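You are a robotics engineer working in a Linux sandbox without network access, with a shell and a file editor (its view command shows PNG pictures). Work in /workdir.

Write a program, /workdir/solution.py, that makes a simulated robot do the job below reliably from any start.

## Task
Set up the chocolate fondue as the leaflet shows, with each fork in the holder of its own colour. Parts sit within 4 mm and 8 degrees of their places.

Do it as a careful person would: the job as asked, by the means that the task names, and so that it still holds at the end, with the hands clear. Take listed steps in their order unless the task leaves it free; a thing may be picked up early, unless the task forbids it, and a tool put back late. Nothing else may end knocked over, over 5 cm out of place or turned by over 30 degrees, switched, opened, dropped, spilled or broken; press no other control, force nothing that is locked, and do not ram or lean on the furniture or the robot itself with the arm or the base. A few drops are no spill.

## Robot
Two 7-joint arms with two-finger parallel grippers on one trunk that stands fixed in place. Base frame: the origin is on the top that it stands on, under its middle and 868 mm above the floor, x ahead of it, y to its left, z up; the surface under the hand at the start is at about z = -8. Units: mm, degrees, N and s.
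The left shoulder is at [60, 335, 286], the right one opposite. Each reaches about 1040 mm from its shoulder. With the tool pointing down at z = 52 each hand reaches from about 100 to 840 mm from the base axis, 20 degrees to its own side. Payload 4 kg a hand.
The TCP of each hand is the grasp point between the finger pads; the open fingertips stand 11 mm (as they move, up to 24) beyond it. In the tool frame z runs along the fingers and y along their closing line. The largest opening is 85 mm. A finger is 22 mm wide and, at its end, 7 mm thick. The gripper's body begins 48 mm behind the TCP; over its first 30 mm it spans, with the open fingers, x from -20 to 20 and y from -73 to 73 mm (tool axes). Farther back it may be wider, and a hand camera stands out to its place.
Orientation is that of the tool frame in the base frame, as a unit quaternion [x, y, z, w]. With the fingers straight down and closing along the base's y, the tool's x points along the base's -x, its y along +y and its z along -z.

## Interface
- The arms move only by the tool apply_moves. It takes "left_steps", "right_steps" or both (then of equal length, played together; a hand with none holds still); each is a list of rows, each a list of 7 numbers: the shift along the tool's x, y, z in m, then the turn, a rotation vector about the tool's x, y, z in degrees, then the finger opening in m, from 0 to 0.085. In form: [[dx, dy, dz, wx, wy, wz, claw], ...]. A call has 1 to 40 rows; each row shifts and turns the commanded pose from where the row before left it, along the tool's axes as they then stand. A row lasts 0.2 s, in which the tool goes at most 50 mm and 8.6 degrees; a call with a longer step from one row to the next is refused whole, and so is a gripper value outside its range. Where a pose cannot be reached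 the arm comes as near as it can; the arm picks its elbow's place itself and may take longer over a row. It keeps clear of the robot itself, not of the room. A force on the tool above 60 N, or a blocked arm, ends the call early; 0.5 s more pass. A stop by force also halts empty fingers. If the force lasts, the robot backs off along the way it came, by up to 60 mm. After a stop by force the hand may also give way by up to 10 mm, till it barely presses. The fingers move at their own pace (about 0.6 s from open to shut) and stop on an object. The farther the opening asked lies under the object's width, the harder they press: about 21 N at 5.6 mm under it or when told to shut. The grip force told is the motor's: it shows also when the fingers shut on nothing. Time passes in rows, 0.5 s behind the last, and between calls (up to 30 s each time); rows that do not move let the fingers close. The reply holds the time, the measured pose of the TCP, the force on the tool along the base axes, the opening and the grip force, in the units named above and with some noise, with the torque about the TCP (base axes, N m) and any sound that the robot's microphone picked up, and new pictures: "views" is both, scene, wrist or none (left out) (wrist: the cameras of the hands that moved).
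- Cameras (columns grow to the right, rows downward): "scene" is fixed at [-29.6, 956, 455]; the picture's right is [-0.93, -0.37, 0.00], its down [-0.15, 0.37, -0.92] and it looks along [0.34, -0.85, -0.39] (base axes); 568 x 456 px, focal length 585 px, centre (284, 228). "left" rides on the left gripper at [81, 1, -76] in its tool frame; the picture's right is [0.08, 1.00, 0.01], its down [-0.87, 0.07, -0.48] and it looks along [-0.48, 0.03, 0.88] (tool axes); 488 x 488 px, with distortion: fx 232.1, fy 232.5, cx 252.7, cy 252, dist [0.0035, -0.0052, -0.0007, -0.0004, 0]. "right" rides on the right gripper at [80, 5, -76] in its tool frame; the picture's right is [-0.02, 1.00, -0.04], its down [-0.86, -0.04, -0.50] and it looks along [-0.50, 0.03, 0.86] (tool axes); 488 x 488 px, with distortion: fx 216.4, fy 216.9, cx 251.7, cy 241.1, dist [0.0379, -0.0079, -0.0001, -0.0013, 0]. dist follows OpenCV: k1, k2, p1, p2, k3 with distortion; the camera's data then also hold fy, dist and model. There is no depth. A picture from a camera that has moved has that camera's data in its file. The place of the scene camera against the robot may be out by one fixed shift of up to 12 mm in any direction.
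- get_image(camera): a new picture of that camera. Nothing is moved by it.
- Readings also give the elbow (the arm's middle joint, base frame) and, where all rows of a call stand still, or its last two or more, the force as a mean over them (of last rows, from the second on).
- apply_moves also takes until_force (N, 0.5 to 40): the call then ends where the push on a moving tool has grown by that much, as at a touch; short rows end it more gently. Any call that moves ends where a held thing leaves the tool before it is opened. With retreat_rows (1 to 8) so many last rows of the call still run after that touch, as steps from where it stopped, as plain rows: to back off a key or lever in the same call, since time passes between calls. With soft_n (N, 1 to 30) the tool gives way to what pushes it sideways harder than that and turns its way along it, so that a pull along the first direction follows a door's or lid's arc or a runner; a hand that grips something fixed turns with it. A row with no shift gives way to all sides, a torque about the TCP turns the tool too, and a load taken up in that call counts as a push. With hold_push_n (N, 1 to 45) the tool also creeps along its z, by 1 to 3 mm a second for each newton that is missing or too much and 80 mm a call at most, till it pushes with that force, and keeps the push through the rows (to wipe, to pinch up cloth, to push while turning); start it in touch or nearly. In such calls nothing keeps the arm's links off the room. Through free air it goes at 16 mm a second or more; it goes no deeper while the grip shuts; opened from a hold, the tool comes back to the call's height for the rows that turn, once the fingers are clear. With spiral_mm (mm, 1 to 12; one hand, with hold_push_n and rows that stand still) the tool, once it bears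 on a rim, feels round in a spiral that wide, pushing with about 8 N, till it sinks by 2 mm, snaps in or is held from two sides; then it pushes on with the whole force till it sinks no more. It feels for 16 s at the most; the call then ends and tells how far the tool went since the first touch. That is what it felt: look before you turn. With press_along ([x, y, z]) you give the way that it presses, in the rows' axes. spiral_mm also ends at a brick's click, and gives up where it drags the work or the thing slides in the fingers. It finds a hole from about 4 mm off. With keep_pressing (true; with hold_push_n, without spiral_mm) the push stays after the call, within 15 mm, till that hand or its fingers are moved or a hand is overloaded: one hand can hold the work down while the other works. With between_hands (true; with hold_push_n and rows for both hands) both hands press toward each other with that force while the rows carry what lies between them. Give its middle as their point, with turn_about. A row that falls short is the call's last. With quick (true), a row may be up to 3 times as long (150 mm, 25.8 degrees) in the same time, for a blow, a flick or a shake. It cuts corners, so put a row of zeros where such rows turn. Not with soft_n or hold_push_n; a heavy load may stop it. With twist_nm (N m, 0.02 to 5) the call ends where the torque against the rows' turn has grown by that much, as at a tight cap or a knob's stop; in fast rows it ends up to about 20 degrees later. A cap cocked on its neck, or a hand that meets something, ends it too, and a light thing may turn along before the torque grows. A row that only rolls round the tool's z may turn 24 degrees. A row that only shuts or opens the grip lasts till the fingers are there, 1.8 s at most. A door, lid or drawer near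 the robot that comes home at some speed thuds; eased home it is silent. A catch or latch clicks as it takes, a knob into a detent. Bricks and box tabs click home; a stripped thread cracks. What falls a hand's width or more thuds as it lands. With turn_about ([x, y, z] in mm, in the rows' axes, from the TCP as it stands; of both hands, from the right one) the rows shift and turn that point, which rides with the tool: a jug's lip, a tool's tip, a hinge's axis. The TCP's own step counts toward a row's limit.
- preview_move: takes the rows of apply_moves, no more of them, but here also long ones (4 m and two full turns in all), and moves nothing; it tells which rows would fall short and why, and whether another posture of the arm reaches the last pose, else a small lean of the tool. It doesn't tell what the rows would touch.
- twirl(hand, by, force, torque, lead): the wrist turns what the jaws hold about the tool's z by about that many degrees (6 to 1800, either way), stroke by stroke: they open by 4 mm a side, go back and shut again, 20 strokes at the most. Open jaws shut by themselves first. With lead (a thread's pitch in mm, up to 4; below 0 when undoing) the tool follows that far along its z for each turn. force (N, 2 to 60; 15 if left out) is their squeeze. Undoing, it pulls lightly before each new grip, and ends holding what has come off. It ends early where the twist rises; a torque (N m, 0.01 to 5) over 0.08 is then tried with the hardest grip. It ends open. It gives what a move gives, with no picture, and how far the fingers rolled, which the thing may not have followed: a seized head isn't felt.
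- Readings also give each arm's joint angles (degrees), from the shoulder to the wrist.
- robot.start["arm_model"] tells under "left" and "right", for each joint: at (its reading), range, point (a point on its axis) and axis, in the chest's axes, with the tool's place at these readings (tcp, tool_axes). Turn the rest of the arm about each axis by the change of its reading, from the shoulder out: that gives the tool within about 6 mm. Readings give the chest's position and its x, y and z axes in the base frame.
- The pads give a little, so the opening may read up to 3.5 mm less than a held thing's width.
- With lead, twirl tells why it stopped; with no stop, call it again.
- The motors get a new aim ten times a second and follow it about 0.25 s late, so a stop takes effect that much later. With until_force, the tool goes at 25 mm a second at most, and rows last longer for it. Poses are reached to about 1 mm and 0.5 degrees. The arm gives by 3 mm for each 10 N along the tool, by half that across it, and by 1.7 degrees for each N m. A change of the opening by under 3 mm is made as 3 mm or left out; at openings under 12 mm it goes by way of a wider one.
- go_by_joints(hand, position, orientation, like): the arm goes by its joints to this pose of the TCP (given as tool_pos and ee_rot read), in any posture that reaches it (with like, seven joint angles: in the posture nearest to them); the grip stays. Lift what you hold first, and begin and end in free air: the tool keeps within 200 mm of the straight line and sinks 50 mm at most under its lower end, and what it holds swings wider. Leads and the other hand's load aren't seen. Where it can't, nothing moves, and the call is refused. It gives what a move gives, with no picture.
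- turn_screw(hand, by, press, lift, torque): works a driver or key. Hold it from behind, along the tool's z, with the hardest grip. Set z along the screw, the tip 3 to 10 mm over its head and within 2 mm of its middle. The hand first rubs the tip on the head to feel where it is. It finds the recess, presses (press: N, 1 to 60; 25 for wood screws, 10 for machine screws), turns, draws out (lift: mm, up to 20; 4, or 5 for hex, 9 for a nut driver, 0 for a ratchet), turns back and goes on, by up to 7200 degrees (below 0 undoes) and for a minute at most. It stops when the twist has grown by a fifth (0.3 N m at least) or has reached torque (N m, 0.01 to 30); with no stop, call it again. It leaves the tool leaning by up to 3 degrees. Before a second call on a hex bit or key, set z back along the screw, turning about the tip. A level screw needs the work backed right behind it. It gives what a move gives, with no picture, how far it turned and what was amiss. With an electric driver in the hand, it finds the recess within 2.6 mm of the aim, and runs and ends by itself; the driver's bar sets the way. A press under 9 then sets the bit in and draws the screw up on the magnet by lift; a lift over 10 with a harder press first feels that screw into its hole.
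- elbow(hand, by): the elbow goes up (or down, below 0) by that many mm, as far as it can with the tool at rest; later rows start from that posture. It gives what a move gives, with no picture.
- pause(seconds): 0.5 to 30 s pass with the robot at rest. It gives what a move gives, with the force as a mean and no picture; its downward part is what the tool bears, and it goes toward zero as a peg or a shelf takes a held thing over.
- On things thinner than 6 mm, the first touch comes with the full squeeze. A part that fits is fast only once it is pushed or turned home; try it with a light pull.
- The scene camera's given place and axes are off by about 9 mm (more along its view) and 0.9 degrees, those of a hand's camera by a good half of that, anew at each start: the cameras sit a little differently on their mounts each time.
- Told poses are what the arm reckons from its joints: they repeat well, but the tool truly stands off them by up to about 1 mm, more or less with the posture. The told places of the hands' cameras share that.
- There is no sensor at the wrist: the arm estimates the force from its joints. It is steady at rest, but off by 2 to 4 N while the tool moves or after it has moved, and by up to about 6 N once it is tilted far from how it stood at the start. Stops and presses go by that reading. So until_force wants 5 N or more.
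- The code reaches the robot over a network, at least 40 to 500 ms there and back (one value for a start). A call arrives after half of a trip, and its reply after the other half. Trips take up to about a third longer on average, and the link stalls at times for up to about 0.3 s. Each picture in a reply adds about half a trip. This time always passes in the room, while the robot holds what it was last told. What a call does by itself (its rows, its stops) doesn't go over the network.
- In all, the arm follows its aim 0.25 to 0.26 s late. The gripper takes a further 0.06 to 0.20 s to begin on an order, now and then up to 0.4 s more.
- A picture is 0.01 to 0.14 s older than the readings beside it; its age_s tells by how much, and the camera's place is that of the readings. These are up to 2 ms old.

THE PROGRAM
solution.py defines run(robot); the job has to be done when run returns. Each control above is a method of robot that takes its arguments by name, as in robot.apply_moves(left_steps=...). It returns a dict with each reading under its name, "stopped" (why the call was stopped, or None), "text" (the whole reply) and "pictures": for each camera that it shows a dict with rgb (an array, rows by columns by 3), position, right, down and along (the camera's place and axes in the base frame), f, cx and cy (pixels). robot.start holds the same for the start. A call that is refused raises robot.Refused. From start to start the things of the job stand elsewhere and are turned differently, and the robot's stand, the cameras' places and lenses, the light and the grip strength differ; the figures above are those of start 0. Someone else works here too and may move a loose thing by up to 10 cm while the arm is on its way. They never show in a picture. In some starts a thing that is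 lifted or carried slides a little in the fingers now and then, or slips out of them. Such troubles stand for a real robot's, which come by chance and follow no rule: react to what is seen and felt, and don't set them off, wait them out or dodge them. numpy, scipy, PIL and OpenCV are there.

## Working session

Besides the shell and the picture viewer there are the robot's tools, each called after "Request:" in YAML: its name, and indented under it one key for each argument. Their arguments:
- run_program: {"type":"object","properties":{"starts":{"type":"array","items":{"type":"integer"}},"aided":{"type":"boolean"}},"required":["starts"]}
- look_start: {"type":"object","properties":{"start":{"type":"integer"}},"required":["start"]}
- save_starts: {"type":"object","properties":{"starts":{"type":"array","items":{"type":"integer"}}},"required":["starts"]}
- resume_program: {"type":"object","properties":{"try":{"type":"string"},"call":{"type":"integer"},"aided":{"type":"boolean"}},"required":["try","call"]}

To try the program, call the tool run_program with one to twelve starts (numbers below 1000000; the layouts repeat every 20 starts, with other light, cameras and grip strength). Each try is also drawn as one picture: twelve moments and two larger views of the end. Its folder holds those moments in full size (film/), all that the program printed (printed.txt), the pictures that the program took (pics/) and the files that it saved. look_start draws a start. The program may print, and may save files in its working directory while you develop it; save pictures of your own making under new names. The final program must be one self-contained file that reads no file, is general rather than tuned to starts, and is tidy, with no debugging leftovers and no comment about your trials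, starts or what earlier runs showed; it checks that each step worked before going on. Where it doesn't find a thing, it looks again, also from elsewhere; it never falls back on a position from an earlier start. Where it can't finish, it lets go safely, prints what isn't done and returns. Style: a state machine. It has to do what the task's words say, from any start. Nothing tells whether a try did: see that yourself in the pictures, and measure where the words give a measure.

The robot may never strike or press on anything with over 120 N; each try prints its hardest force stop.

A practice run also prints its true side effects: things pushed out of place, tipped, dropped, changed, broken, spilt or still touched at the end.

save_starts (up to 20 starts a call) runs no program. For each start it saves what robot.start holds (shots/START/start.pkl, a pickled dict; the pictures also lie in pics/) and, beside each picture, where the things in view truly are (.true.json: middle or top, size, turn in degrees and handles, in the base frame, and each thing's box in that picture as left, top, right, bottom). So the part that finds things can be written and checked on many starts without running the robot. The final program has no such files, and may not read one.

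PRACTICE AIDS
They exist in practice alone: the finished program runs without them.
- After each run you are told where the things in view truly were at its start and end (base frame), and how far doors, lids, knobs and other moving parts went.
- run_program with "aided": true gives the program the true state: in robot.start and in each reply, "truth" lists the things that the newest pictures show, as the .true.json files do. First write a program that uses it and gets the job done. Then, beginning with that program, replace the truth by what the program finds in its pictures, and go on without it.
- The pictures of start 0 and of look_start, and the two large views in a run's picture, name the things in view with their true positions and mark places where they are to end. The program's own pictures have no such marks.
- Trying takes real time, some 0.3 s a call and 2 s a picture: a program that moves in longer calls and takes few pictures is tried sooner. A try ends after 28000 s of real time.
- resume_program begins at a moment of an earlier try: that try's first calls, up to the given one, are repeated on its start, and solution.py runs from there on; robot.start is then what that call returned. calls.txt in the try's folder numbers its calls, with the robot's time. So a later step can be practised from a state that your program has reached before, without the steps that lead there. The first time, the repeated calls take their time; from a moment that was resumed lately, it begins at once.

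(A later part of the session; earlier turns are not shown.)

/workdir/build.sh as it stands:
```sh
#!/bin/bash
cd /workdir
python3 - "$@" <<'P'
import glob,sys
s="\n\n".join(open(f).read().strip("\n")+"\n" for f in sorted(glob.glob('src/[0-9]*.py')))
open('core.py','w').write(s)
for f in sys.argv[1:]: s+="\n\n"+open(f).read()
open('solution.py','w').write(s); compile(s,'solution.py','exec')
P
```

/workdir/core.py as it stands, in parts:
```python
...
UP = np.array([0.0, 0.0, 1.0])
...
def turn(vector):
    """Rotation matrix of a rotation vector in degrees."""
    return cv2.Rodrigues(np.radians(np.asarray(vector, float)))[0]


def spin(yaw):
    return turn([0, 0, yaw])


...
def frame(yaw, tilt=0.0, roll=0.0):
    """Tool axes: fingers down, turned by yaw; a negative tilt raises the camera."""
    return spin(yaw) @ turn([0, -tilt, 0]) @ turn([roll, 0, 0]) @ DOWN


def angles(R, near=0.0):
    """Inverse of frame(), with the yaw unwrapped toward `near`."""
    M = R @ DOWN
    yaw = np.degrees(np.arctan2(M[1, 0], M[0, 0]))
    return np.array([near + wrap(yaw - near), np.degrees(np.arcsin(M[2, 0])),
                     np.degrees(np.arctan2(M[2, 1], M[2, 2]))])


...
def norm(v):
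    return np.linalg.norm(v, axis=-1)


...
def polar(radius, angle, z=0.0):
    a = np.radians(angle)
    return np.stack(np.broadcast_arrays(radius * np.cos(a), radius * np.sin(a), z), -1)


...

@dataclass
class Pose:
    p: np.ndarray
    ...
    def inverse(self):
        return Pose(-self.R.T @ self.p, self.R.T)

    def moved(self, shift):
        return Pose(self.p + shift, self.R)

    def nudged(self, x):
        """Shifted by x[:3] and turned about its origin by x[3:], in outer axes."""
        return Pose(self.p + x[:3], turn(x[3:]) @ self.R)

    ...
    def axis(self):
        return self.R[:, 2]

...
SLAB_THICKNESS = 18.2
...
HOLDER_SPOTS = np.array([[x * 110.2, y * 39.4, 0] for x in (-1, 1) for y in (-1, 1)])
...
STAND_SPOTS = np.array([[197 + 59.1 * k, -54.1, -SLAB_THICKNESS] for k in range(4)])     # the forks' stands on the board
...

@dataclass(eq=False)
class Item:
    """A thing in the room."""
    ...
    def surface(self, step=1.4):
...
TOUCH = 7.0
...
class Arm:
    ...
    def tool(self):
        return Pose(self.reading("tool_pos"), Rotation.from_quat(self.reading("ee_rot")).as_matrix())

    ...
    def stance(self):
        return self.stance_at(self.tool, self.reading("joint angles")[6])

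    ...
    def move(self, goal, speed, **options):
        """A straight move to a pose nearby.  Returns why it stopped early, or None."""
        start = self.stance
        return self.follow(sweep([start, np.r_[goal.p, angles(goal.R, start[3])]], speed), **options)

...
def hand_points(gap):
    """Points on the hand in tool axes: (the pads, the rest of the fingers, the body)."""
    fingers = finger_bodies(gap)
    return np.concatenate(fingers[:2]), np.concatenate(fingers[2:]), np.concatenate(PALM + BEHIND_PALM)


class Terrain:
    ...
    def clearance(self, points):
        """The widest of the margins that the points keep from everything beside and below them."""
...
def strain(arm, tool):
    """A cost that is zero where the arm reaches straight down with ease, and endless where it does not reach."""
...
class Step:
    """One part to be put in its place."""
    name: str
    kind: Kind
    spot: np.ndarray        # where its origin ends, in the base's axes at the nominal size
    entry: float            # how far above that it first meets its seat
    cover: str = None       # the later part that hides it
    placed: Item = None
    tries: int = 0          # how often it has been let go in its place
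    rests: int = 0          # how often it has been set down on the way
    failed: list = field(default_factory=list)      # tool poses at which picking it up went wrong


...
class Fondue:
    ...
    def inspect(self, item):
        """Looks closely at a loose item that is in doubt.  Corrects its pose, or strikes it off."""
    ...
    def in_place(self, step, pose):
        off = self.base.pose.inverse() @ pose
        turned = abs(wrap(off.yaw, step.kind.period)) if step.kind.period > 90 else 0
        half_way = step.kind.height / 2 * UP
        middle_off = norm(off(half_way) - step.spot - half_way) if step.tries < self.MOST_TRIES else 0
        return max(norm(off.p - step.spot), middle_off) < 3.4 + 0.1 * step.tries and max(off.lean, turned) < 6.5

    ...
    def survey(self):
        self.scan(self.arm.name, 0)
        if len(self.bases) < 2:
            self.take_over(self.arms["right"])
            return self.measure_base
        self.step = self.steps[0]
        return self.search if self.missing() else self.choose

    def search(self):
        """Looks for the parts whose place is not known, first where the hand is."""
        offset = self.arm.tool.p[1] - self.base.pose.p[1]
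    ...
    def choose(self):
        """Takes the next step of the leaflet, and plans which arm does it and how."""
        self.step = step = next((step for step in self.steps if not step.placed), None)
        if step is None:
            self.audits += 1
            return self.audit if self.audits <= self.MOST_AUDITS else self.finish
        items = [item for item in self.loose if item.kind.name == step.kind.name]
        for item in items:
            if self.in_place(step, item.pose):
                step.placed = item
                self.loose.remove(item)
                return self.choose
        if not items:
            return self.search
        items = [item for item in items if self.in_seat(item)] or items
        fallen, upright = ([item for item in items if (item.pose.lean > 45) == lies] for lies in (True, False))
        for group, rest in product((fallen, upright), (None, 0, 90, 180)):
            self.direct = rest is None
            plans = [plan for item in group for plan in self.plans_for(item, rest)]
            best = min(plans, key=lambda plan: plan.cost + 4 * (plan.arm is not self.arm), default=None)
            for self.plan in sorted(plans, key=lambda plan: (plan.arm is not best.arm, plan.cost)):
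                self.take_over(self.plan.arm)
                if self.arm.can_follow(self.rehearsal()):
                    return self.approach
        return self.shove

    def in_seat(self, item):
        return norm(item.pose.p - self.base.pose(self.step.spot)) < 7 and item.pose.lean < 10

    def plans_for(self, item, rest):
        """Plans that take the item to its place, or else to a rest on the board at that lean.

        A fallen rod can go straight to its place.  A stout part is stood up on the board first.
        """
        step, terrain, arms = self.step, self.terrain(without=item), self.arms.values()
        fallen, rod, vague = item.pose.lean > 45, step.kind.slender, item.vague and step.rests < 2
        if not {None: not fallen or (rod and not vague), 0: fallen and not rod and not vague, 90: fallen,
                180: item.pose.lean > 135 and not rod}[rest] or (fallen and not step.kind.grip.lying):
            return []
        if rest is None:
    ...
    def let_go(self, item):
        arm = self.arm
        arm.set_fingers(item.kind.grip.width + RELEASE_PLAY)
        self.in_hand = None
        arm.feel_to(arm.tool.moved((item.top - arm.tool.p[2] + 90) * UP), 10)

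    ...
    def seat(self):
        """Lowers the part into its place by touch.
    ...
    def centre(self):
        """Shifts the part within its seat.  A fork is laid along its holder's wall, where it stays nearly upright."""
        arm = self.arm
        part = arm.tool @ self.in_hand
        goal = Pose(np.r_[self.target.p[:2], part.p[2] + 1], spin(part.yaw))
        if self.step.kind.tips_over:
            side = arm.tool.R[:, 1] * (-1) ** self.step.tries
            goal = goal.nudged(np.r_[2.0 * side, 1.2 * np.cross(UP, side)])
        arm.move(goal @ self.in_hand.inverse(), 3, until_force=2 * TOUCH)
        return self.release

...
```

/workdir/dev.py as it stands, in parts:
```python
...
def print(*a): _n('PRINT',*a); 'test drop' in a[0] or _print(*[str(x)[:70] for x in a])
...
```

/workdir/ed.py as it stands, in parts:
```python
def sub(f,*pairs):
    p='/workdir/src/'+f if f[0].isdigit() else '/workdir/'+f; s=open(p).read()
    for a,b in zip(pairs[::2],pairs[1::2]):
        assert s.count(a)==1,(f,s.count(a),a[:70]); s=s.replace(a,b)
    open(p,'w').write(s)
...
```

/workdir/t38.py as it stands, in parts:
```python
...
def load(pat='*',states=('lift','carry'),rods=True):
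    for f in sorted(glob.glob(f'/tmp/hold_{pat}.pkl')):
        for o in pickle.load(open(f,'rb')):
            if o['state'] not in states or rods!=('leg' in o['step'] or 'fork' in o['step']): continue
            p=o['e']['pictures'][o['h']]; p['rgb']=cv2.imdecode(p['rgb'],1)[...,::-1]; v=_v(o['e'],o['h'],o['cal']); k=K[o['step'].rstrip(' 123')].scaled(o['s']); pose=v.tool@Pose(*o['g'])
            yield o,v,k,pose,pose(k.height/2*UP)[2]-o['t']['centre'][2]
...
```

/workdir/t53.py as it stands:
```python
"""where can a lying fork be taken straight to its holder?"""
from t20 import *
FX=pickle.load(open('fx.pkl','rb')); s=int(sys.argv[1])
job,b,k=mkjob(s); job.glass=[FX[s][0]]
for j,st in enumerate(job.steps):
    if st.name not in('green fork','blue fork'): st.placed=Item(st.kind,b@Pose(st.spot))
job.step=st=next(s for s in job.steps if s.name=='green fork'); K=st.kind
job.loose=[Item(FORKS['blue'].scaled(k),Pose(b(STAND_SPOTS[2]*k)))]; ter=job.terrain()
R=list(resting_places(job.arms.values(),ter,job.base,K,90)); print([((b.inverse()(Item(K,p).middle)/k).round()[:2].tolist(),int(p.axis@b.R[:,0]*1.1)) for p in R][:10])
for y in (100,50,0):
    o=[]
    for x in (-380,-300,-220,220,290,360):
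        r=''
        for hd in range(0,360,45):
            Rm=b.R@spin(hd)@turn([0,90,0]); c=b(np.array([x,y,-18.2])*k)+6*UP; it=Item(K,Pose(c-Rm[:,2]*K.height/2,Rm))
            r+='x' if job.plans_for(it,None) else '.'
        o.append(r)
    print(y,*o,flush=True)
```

```bash
cd /workdir && sed '/^for y in/,$d' t53.py > t54.py && cat >> t54.py <<'P'
base=job.base; kind=K; body, hand = Item(kind, Pose(np.zeros(3))).surface(5), hand_points(kind.grip.width + 24)
slants = [frame(base.pose.yaw + yaw, tilt) for yaw in (0, 180) for tilt in (-50, 50)]
for x,y,side in ((285,85,90),(285,85,270),(-375,85,90),(-225,85,270)):
    R = base.pose.R @ turn([0, side, 0]); middle = base.pose(np.array([x, y, -SLAB_THICKNESS]) * base.size) + kind.grip.width / 2 * UP
    pose = Pose(middle - kind.height / 2 * R[:, 2], R)
    tools = [Pose(pose(kind.grip.lying[0] * UP) + 6 * UP - 20 * slant[:, 2], slant) for slant in slants if slant[:2, 2] @ pose.axis[:2] < 0.1]
    print(x,y,side,ter.clearance(pose(body)+10*UP),[([round(float(strain(a,t)),0) for a in job.arms.values()],[ter.clearance(t(p)) for p in hand]) for t in tools])
    print('    ',[(p.arm.name[0],round(p.cost),angles((pose@p.held).R).round().tolist()) for p in sorted(job.plans_for(Item(K,pose),None),key=lambda p:p.cost)[:3]])
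P
python3 t54.py 14
```

```text
[([405.0, 85.0], 1), ([405.0, 118.0], 1)]
285 85 90 9 [([inf, inf], [0.0, 15, 24]), ([inf, 20.0], [0.0, 15, 3])]
     [('r', 61, [85.0, 30.0, -0.0]), ('r', 62, [-95.0, -30.0, 0.0]), ('r', 65, [85.0, 50.0, -0.0])]
285 85 270 9 [([inf, 20.0], [0.0, 15, 0.0]), ([inf, inf], [0.0, 15, 0.0])]
     [('l', 45, [-95.0, 30.0, 0.0]), ('l', 57, [85.0, -30.0, -0.0]), ('r', 60, [85.0, -30.0, -0.0])]
-375 85 90 3 [([14.0, inf], [0.0, 9, 0.0]), ([20.0, inf], [0.0, 9, 0.0])]
     [('l', 48, [85.0, 30.0, -0.0]), ('r', 62, [85.0, 30.0, -0.0]), ('l', 65, [-95.0, -30.0, 0.0])]
-225 85 270 3 [([22.0, inf], [0.0, 9, 0.0]), ([inf, inf], [0.0, 9, 15])]
     [('l', 53, [-95.0, 30.0, 0.0]), ('l', 71, [85.0, -30.0, -0.0])]
```

```bash
cd /workdir && python3 - <<'P'
from ed import *
sub('60_plan.py',"+ 6 * UP - 20 * slant[:, 2]","+ 9 * UP - 20 * slant[:, 2]")
sub('80_task.py',
'''@dataclass
class Step:''','''@dataclass(eq=False)
class Step:''',
'''    failed: list = field''','''    stowings: int = 0       # how often it has been tried to put it into a stand till its turn comes
    failed: list = field''',
'''        self.step = step = next((step for step in self.steps if not step.placed), None)
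''','''        due = next((step for step in self.steps if not step.placed), None)
        self.step = step = self.stowing(due) or due
''',
'''                    return self.approach
        return self.shove
''','''                    return self.approach
        return self.shove if step is due else self.choose

    def stowing(self, due):
        """A step on the side for a fork that stands outside the stands, where it could topple: it goes into one."""
        base = self.base
        free = [spot for spot in STAND_SPOTS * base.size
                if all(norm(base.pose(spot) - item.pose.p) > 8 for item in self.loose)]
        for step, item in product(self.steps, self.loose):
            foot = base.pose.inverse()(item.pose.p)
            shaky = item.kind.tips_over and item.pose.lean < 20 and norm(STAND_SPOTS * base.size - foot).min() > 8
            if shaky and free and step.name == item.kind.name and step is not due and step.tries + step.stowings < 3:
                step.stowings += 1
                return replace(step, spot=min(free, key=lambda spot: norm(spot - foot)))
        return None
''',
'''        """Shifts the part within its seat.  A fork is laid along its holder's wall, where it stays nearly upright."""''',
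'''        """Shifts the part within its seat.  A fork is stood against its holder's wall, where it stays nearly upright."""''',
'''            side = arm.tool.R[:, 1] * (-1) ** self.step.tries
            goal = goal.nudged(np.r_[2.0 * side, 1.2 * np.cross(UP, side)])
''','''            side = polar((-1) ** self.step.tries, arm.stance[3])
            goal = goal.nudged(np.r_[2.0 * side, 1.05 * np.cross(UP, side)])
            arm.move(goal @ self.in_hand.inverse(), 3, until_force=2 * TOUCH)
            goal = goal.moved(-2.2 * UP)
''',
'''        step = self.step
        step.placed, step.tries = Item(step.kind, self.plan.place), step.tries + 1
        self.let_go(step.placed)
        return self.verify
''','''        step, item = self.step, Item(self.step.kind, self.plan.place)
        if step not in self.steps:
            self.loose.append(item)
            self.let_go(item)
            self.inspect(item)
            return self.choose
        step.placed, step.tries = item, step.tries + 1
        self.let_go(item)
        return self.verify
''',
"< 3.4 + 0.1 * step.tries","< 3.3 + 0.1 * step.tries")
P
python3 - <<'P'
import pickle,glob
from core import *
B=pickle.load(open('bases_mean.pkl','rb')); R=[]
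for f in glob.glob('runs/02[89]*/trials.pkl'):
    x,y,z,yaw,s=B[int(f.split('start')[1].split('/')[0])%20]; b=Pose(np.array([x,y,z]),spin(yaw))
    for t in pickle.load(open(f,'rb')):
        if t.get('true') and t.get('seen') and t['name'] in('xpress','xfoot'):
            d=(np.array(t['true'][0])-b(np.sign(t['spot'])*abs(HOLDER_SPOTS[0])*s))[:2]; R.append((t['name'],t['first'],round(norm(t['seen'][0][:2]),1),round(norm(d),1),t['true'][1]))
for n in('xpress','xfoot'): print(n,' '.join(f'{a}/{b}/{c}'+'*'*f for m,f,a,b,c in sorted(R,key=lambda r:r[2]) if m==n))
P
```

```text
xpress 1.3/2.9/2* 1.6/3.2/2 1.7/3.0/2 1.9/2.9/2* 2.0/2.8/2 2.0/2.7/2 2.0/3.4/2 2.1/3.5/2 2.1/3.1/2 2.1/3.0/2 2.2/3.0/1 2.2/2.8/2* 2.2/3.2/2 2.3/3.4/3 2.3/3.3/2 2.3/3.0/2* 2.4/2.8/2* 2.4/2.5/2 2.4/2.8/2 2.4/3.3/2 2.5/3.2/3* 2.5/3.1/2 2.6/2.7/2 2.6/3.2/2 2.6/3.0/2 2.7/3.0/2 2.7/2.8/2 2.8/3.2/2 2.8/3.5/2 2.8/2.6/2 2.8/3.6/2 2.8/3.1/2 2.9/2.6/3* 3.0/3.8/2 3.0/3.1/2* 3.1/3.4/2 3.1/3.3/2 3.2/3.6/4 3.2/3.9/3 3.2/2.5/2 3.2/2.3/2 3.3/3.3/3* 3.3/2.8/2 4.2/4.6/5
xfoot 0.7/0.4/1 0.8/0.9/1 1.3/0.4/1* 1.6/1.2/0 1.7/3.1/2 1.7/3.0/2 2.2/2.8/2 2.2/3.2/2 2.3/2.8/2 2.3/3.1/2 2.4/2.7/2 2.4/3.3/2 2.4/2.8/2* 2.4/3.4/3 2.5/3.0/2 2.5/3.3/2 2.5/3.1/2 2.5/3.1/2 2.6/3.3/2 2.6/2.4/2 2.7/2.8/2 2.7/3.2/2 2.7/3.0/2* 2.7/3.0/2 2.7/2.1/1 2.9/2.1/2 3.0/3.2/2 3.0/2.6/3 3.1/3.8/2 3.1/3.2/2* 3.2/3.1/2 3.2/3.8/3* 3.7/4.3/4 3.7/4.7/4 4.7/5.4/6
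```

```bash
cd /workdir; ./build.sh dev.py; awk 'length>120' core.py; cat exp6.py
```

```text
STAND_SPOTS = np.array([[197 + 59.1 * k, -54.1, -SLAB_THICKNESS] for k in range(4)])     # the forks' stands on the board
        """Shifts the part within its seat.  A fork is stood against its holder's wall, where it stays nearly upright."""
# drop some parts once on their way, then let the program recover; sometimes force a shove
_carry0=Fondue.carry
def _carry(self):
    if self.step.name not in _ST['drops']: return _carry0(self)
    _ST['drops'].remove(self.step.name); arm=self.arm; rng=_ST['rng']; _ST['shove']=_ST.get('force') and rng.random()<.4
    goal = self.plan.place.moved((self.step.entry + 32) * UP) @ self.in_hand.inverse()
    poses=sweep([arm.stance]+self.way(self.terrain(), arm.stance, arm.stance_at(goal), Item(self.step.kind, self.in_hand)))[:37]
    k=int(rng.integers(0,int(.6*len(poses))+1)); rows=arm.rows(poses[:k+3])
    for r in list(rows.values())[0][k:]: r[6]=min(arm.gap+14,85)/1000
    self.link.call('apply_moves',**rows,views='none'); _n('DROP',self.step.name,k,len(poses)); arm.set_fingers(0)
    raise Trouble('test drop')
Fondue.carry=_carry
_choose0=Fondue.choose
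def _choose(self):
    if _ST.pop('shove',0) and not self.missing():
        self.loose.sort(key=lambda i:-i.inspections); _n('FORCED SHOVE'); return self.shove
    return _choose0(self)
Fondue.choose=_choose
_run=run
def run(robot):
    rng=_ST['rng']=np.random.default_rng(int(np.sum(robot.start['pictures']['scene']['rgb'][:50]))); _ST['force']=FORCE
    _ST['drops']=[f'leg {rng.integers(1,4)}',str(rng.choice(COLOURS))+' fork']+[str(x) for x in rng.permutation(['burner cup','fuel tub','flame ring','pot ring'])[:3]]; _ST['most']=19; _run(robot)
FORCE=False
```

Request:
run_program:
  starts: [149,153,154,157]
  aided: true

```text
start 149: the program ran to its end; ended at 1520 s after 555 calls; force stops 0; side effects: none; picture: runs/030_start149/film.png
truly, at the start (base frame, mm): burner cup middle [201.0, 194.0, 20.0], turned 137.0 degrees; fuel paste tub middle [243.0, 285.0, 24.0], turned 147.0 degrees; flame ring middle [216.0, 353.0, 17.0], turned 30.0 degrees; iron leg middle [287.0, 168.0, 57.0], turned 98.0 degrees; iron leg middle [344.0, 153.0, 57.0], turned -171.0 degrees; iron leg middle [377.0, 171.0, 57.0], turned 173.0 degrees; pot ring middle [346.0, 279.0, 23.0], turned -84.0 degrees; chocolate pot middle [428.0, -395.0, 41.0], turned 113.0 degrees; green dipping fork middle [271.0, -218.0, 85.0], turned 120.0 degrees; red dipping fork middle [272.0, -291.0, 85.0], turned -84.0 degrees; blue dipping fork middle [278.0, -351.0, 85.0], turned -84.0 degrees; yellow dipping fork middle [284.0, -410.0, 85.0], turned -84.0 degrees; nutcracker lever middle [641.0, 308.0, 201.0], turned to -0.0 degrees (shut 0.0, open 62.0); leaflet middle [595.0, -15.0, 128.0], turned -83.0 degrees; citrus press lever middle [624.0, 557.0, 326.0],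 turned to -0.0 degrees (shut 0.0, open 65.0); granite base middle [302.0, -27.0, 36.0], turned -84.0 degrees
truly, at the end (base frame, mm): burner cup middle [302.0, -27.0, 38.0], turned 111.0 degrees; fuel paste tub middle [302.0, -27.0, 46.0], turned 107.0 degrees; flame ring middle [302.0, -27.0, 61.0], turned 51.0 degrees; iron leg middle [276.0, -84.0, 75.0], turned 44.0 degrees; iron leg middle [363.0, -21.0, 75.0], turned -26.0 degrees; iron leg middle [265.0, 24.0, 75.0], turned -155.0 degrees; pot ring middle [298.0, -35.0, 117.0], turned 155.0 degrees; chocolate pot middle [305.0, -53.0, 141.0], turned -84.0 degrees; green dipping fork middle [270.0, -143.0, 103.0], turned -90.0 degrees; red dipping fork middle [329.0, 86.0, 103.0], turned -154.0 degrees; blue dipping fork middle [355.0, -136.0, 103.0], turned -59.0 degrees; yellow dipping fork middle [253.0, 79.0, 103.0], turned -61.0 degrees
truly, parts that move: nutcracker lever turns from 0 (shut) to 62 (open) degrees: -0 at the start, -0 to -0 on the way, -0 at the end; citrus press lever turns from 0 (shut) to 65 (open) degrees: -0 at the start, -0 to -0 on the way, -0 at the end; nut mill crank turns from 0 (shut) to 360 (open) degrees: 0 at the start, 0 to 0 on the way, 0 at the end; oat flaker crank turns from 0 (shut) to 360 (open) degrees: 0 at the start, 0 to 0 on the way, 0 at the end
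leg 3: stopped in row 5 (right hand): the held thing left the tool; th
The fondue is set up.

start 153: the program ran to its end; ended at 1254 s after 500 calls; force stops 0; side effects: none; picture: runs/030_start153/film.png
truly, at the start (base frame, mm): burner cup middle [225.0, 338.0, 20.0], turned -21.0 degrees; fuel paste tub middle [228.0, 511.0, 19.0], turned 77.0 degrees; flame ring middle [211.0, 266.0, 17.0], turned -143.0 degrees; iron leg middle [305.0, 226.0, 56.0], turned -113.0 degrees; iron leg middle [363.0, 227.0, 56.0], turned 130.0 degrees; iron leg middle [423.0, 238.0, 56.0], turned -18.0 degrees; pot ring middle [338.0, 382.0, 23.0], turned 78.0 degrees; chocolate pot middle [399.0, -252.0, 40.0], turned 113.0 degrees; green dipping fork middle [256.0, -117.0, 82.0], turned -88.0 degrees; red dipping fork middle [258.0, -175.0, 82.0], turned -88.0 degrees; blue dipping fork middle [260.0, -232.0, 82.0], turned -88.0 degrees; yellow dipping fork middle [263.0, -304.0, 82.0], turned 40.0 degrees; nutcracker lever middle [660.0, 389.0, 200.0], turned to -0.0 degrees (shut 0.0, open 62.0); citrus press lever middle [656.0, 639.0, 320.0], turned to -0.0 degrees (shut 0.0, open 65.0); orange half middle [367.0, 594.0, 27.0], turned 92.0 degrees; juice glass middle [253.0, 585.0, 38.0], turned 92.0 degrees
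truly, at the end (base frame, mm): iron leg middle [361.0, 79.0, 73.0], turned -47.0 degrees; pot ring middle [297.0, 85.0, 113.0], turned 31.0 degrees; chocolate pot middle [302.0, 51.0, 136.0], turned -88.0 degrees; green dipping fork middle [270.0, -31.0, 99.0], turned -60.0 degrees; red dipping fork middle [338.0, 187.0, 99.0], turned -115.0 degrees; blue dipping fork middle [346.0, -30.0, 99.0], turned -71.0 degrees; yellow dipping fork middle [258.0, 180.0, 99.0], turned -174.0 degrees; juice glass middle [249.0, 685.0, 38.0], turned 92.0 degrees; raclette pan middle [158.0, 883.0, 7.0], turned 2.0 degrees
truly, parts that move: nutcracker lever turns from 0 (shut) to 62 (open) degrees: -0 at the start, -0 to -0 on the way, -0 at the end; citrus press lever turns from 0 (shut) to 65 (open) degrees: -0 at the start, -0 to -0 on the way, -0 at the end; linen drawer slides from 0 (shut) to 361 (open) mm: 0 at the start, 0 to 0 on the way, 0 at the end; fondue fork drawer slides from 0 (shut) to 361 (open) mm: 0 at the start, 0 to 0 on the way, 0 at the end; oat flaker crank turns from 0 (shut) to 360 (open) degrees: 0 at the start, 0 to 0 on the way, 0 at the end; nut mill crank turns from 0 (shut) to 360 (open) degrees: 0 at the start, 0 to 0 on the way, 0 at the end
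pot ring: it slipped out of the fingers
The fondue is set up.

start 154: the program ran to its end; ended at 1022 s after 416 calls; force stops 0; side effects: none; picture: runs/030_start154/film.png
truly, at the start (base frame, mm): burner cup middle [218.0, 156.0, 21.0], turned -12.0 degrees; fuel paste tub middle [231.0, 282.0, 25.0], turned -116.0 degrees; flame ring middle [334.0, 323.0, 18.0], turned -133.0 degrees; iron leg middle [282.0, 107.0, 56.0], turned 105.0 degrees; iron leg middle [314.0, 116.0, 56.0], turned 10.0 degrees; iron leg middle [387.0, 76.0, 56.0], turned -135.0 degrees; pot ring middle [355.0, 218.0, 24.0], turned -95.0 degrees; chocolate pot middle [359.0, -371.0, 41.0], turned -142.0 degrees; green dipping fork middle [190.0, -239.0, 81.0], turned -86.0 degrees; red dipping fork middle [195.0, -292.0, 81.0], turned -95.0 degrees; blue dipping fork middle [190.0, -347.0, 81.0], turned -95.0 degrees; yellow dipping fork middle [186.0, -403.0, 81.0], turned -94.0 degrees; nutcracker lever middle [655.0, 215.0, 199.0], turned to -0.0 degrees (shut 0.0, open 62.0); citrus press lever middle [683.0, 464.0, 331.0], turned to -0.0 degrees (shut 0.0, open 65.0); leaflet middle [524.0, -96.0, 131.0], turned -94.0 degrees; orange half middle [389.0, 457.0, 28.0], turned 85.0 degrees
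truly, at the end (base frame, mm): iron leg middle [323.0, -59.0, 72.0], turned 70.0 degrees; iron leg middle [240.0, -3.0, 72.0], turned 6.0 degrees; iron leg middle [232.0, -103.0, 72.0], turned 96.0 degrees; pot ring middle [260.0, -61.0, 111.0], turned 146.0 degrees; chocolate pot middle [263.0, -81.0, 133.0], turned -94.0 degrees; green dipping fork middle [217.0, -158.0, 98.0], turned 97.0 degrees; red dipping fork middle [309.0, 44.0, 98.0], turned -75.0 degrees; blue dipping fork middle [294.0, -164.0, 98.0], turned -129.0 degrees; yellow dipping fork middle [233.0, 53.0, 98.0], turned 126.0 degrees
truly, parts that move: nutcracker lever turns from 0 (shut) to 62 (open) degrees: -0 at the start, -0 to -0 on the way, -0 at the end; citrus press lever turns from 0 (shut) to 65 (open) degrees: -0 at the start, -0 to -0 on the way, -0 at the end; oat flaker crank turns from 0 (shut) to 360 (open) degrees: 0 at the start, 0 to 0 on the way, 0 at the end
The fondue is set up.

start 157: the program ran to its end; ended at 1107 s after 445 calls; force stops 0; side effects: none; picture: runs/030_start157/film.png
truly, at the start (base frame, mm): burner cup middle [230.0, 455.0, 19.0], turned 154.0 degrees; fuel paste tub middle [238.0, 341.0, 23.0], turned -165.0 degrees; flame ring middle [315.0, 479.0, 16.0], turned 152.0 degrees; iron leg middle [274.0, 255.0, 55.0], turned 135.0 degrees; iron leg middle [371.0, 248.0, 55.0], turned 101.0 degrees; iron leg middle [407.0, 233.0, 55.0], turned 70.0 degrees; pot ring middle [369.0, 373.0, 22.0], turned -91.0 degrees; chocolate pot middle [407.0, -232.0, 40.0], turned -58.0 degrees; green dipping fork middle [235.0, -106.0, 82.0], turned -91.0 degrees; red dipping fork middle [234.0, -164.0, 82.0], turned -91.0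 degrees; blue dipping fork middle [240.0, -232.0, 82.0], turned 1.0 degrees; yellow dipping fork middle [231.0, -280.0, 82.0], turned -91.0 degrees; citrus press lever middle [683.0, 628.0, 338.0], turned to -0.0 degrees (shut 0.0, open 65.0); granite base middle [292.0, 86.0, 35.0], turned -91.0 degrees; fondue board middle [311.0, 85.0, 20.0], turned -91.0 degrees; leaflet middle [580.0, 80.0, 128.0], turned -98.0 degrees
truly, at the end (base frame, mm): burner cup middle [292.0, 85.0, 37.0], turned 63.0 degrees; fuel paste tub middle [292.0, 86.0, 44.0], turned -151.0 degrees; flame ring middle [293.0, 85.0, 58.0], turned -136.0 degrees; iron leg middle [261.0, 35.0, 72.0], turned 89.0 degrees; iron leg middle [263.0, 138.0, 72.0], turned 130.0 degrees; iron leg middle [351.0, 84.0, 72.0], turned 98.0 degrees; pot ring middle [288.0, 95.0, 113.0], turned 29.0 degrees; chocolate pot middle [292.0, 58.0, 136.0], turned -90.0 degrees; green dipping fork middle [254.0, -22.0, 99.0], turned -78.0 degrees; red dipping fork middle [331.0, 191.0, 99.0], turned 28.0 degrees; blue dipping fork middle [331.0, -23.0, 99.0], turned -60.0 degrees; yellow dipping fork middle [253.0, 195.0, 99.0], turned 101.0 degrees; juice glass middle [274.0, 696.0, 39.0], turned 89.0 degrees
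truly, parts that move: citrus press lever turns from 0 (shut) to 65 (open) degrees: -0 at the start, -0 to -0 on the way, -0 at the end; nutcracker lever turns from 0 (shut) to 62 (open) degrees: -0 at the start, -0 to -0 on the way, -0 at the end; oat flaker crank turns from 0 (shut) to 360 (open) degrees: 0 at the start, 0 to 0 on the way, 0 at the end
The fondue is set up.
```

```bash
cd /workdir && awk 'length>120 {print FILENAME": "FNR": "$0}' src/*.py; cat build.sh; wc -l src/*.py; python3 rep.py 030 | head -80
```

```text
src/35_kit.py: 129: STAND_SPOTS = np.array([[197 + 59.1 * k, -54.1, -SLAB_THICKNESS] for k in range(4)])     # the forks' stands on the board
src/80_task.py: 567:         """Shifts the part within its seat.  A fork is stood against its holder's wall, where it stays nearly upright."""
#!/bin/bash
cd /workdir
python3 - "$@" <<'P'
import glob,sys
s="\n\n".join(open(f).read().strip("\n")+"\n" for f in sorted(glob.glob('src/[0-9]*.py')))
open('core.py','w').write(s)
for f in sys.argv[1:]: s+="\n\n"+open(f).read()
open('solution.py','w').write(s); compile(s,'solution.py','exec')
P
   14 src/10_head.py
  146 src/20_geom.py
   86 src/30_view.py
  163 src/35_kit.py
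  232 src/40_fit.py
   97 src/42_tumbled.py
  111 src/45_calib.py
  154 src/50_arm.py
  211 src/60_plan.py
  101 src/70_scene.py
  629 src/80_task.py
 1944 total
030_start149 forks 2.1/2 2.2/2 3.2/2 2.5/2 | slide flame ring/carry#166 [0 0 3] tilt2; SLIP leg 3/carry#230 z183; slide pot ring/carry#299 [ 0 -1  4] tilt4; slide pot ring/seat#304 [ 0  0 -3] tilt0
030_start153 forks 3.0/2 3.4/2 2.6/2 2.5/2 | SLIP pot ring/lift#262 z74; slide yellow fork/carry#361 [-1  1 32] tilt3; slide yellow fork/seat#396 [ 2 -1 -2] tilt5
030_start154 forks 2.4/2 3.4/2 2.9/2 2.6/2 | 
030_start157 forks 2.7/2 2.9/2 2.6/2 2.7/2 | 
```

```bash
cd /workdir; cat endchk.py; cat e027.txt; ls runs | tail -20
```

```text
import pickle,sys,numpy as np
from core import *
B=pickle.load(open('bases_mean.pkl','rb'))
SG={'g':(1,-1),'b':(1,1),'r':(-1,1),'y':(-1,-1)}
A=[]
for l in open(sys.argv[1]):
    w=l.split(); n=int(w[0]); x,y,z,yaw,s=B[n%20]; b=Pose(np.array([x,y,z]),spin(yaw)); o=[]
    for c,px,py in zip(w[1::3],w[2::3],w[3::3]):
        d=b.inverse()([float(px),float(py),0])[:2]-np.array(SG[c])*(110.2,39.4)*s; o.append(f'{c} {norm(d):.1f} {d.round(1)}'); A.append([norm(d),*(d*SG[c])])
    print(n,' | '.join(o))
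A=np.array(A); print(A.mean(0),A.std(0))
133 g 267 -29 r 338 183 b 343 -32 y 263 183
134 g 217 -154 r 312 43 b 293 -158 y 235 56
135 g 261 -23 r 319 191 b 337 -16 y 246 182
136 r 346 148 b 350 -65 y 269 148
137 g 252 -25 r 336 194 b 332 -24 y 254 192
138 g 239 -143 r 310 75 b 314 -142 y 234 73
139 r 301 169 y 226 161
140 g 250 -35 r 319 185 b 332 -32 y 240 184
141 g 244 -54 r 304 170 b 321 -47 y 224 161
142 g 263 15 r 325 238 b 343 20 y 247 228
027_start139
027_start140
027_start141
027_start142
028_start0
028_start10
028_start14
028_start16
028_start2
028_start4
028_start6
028_start7
029_start0
029_start14
029_start6
029_start7
030_start149
030_start153
030_start154
030_start157
```

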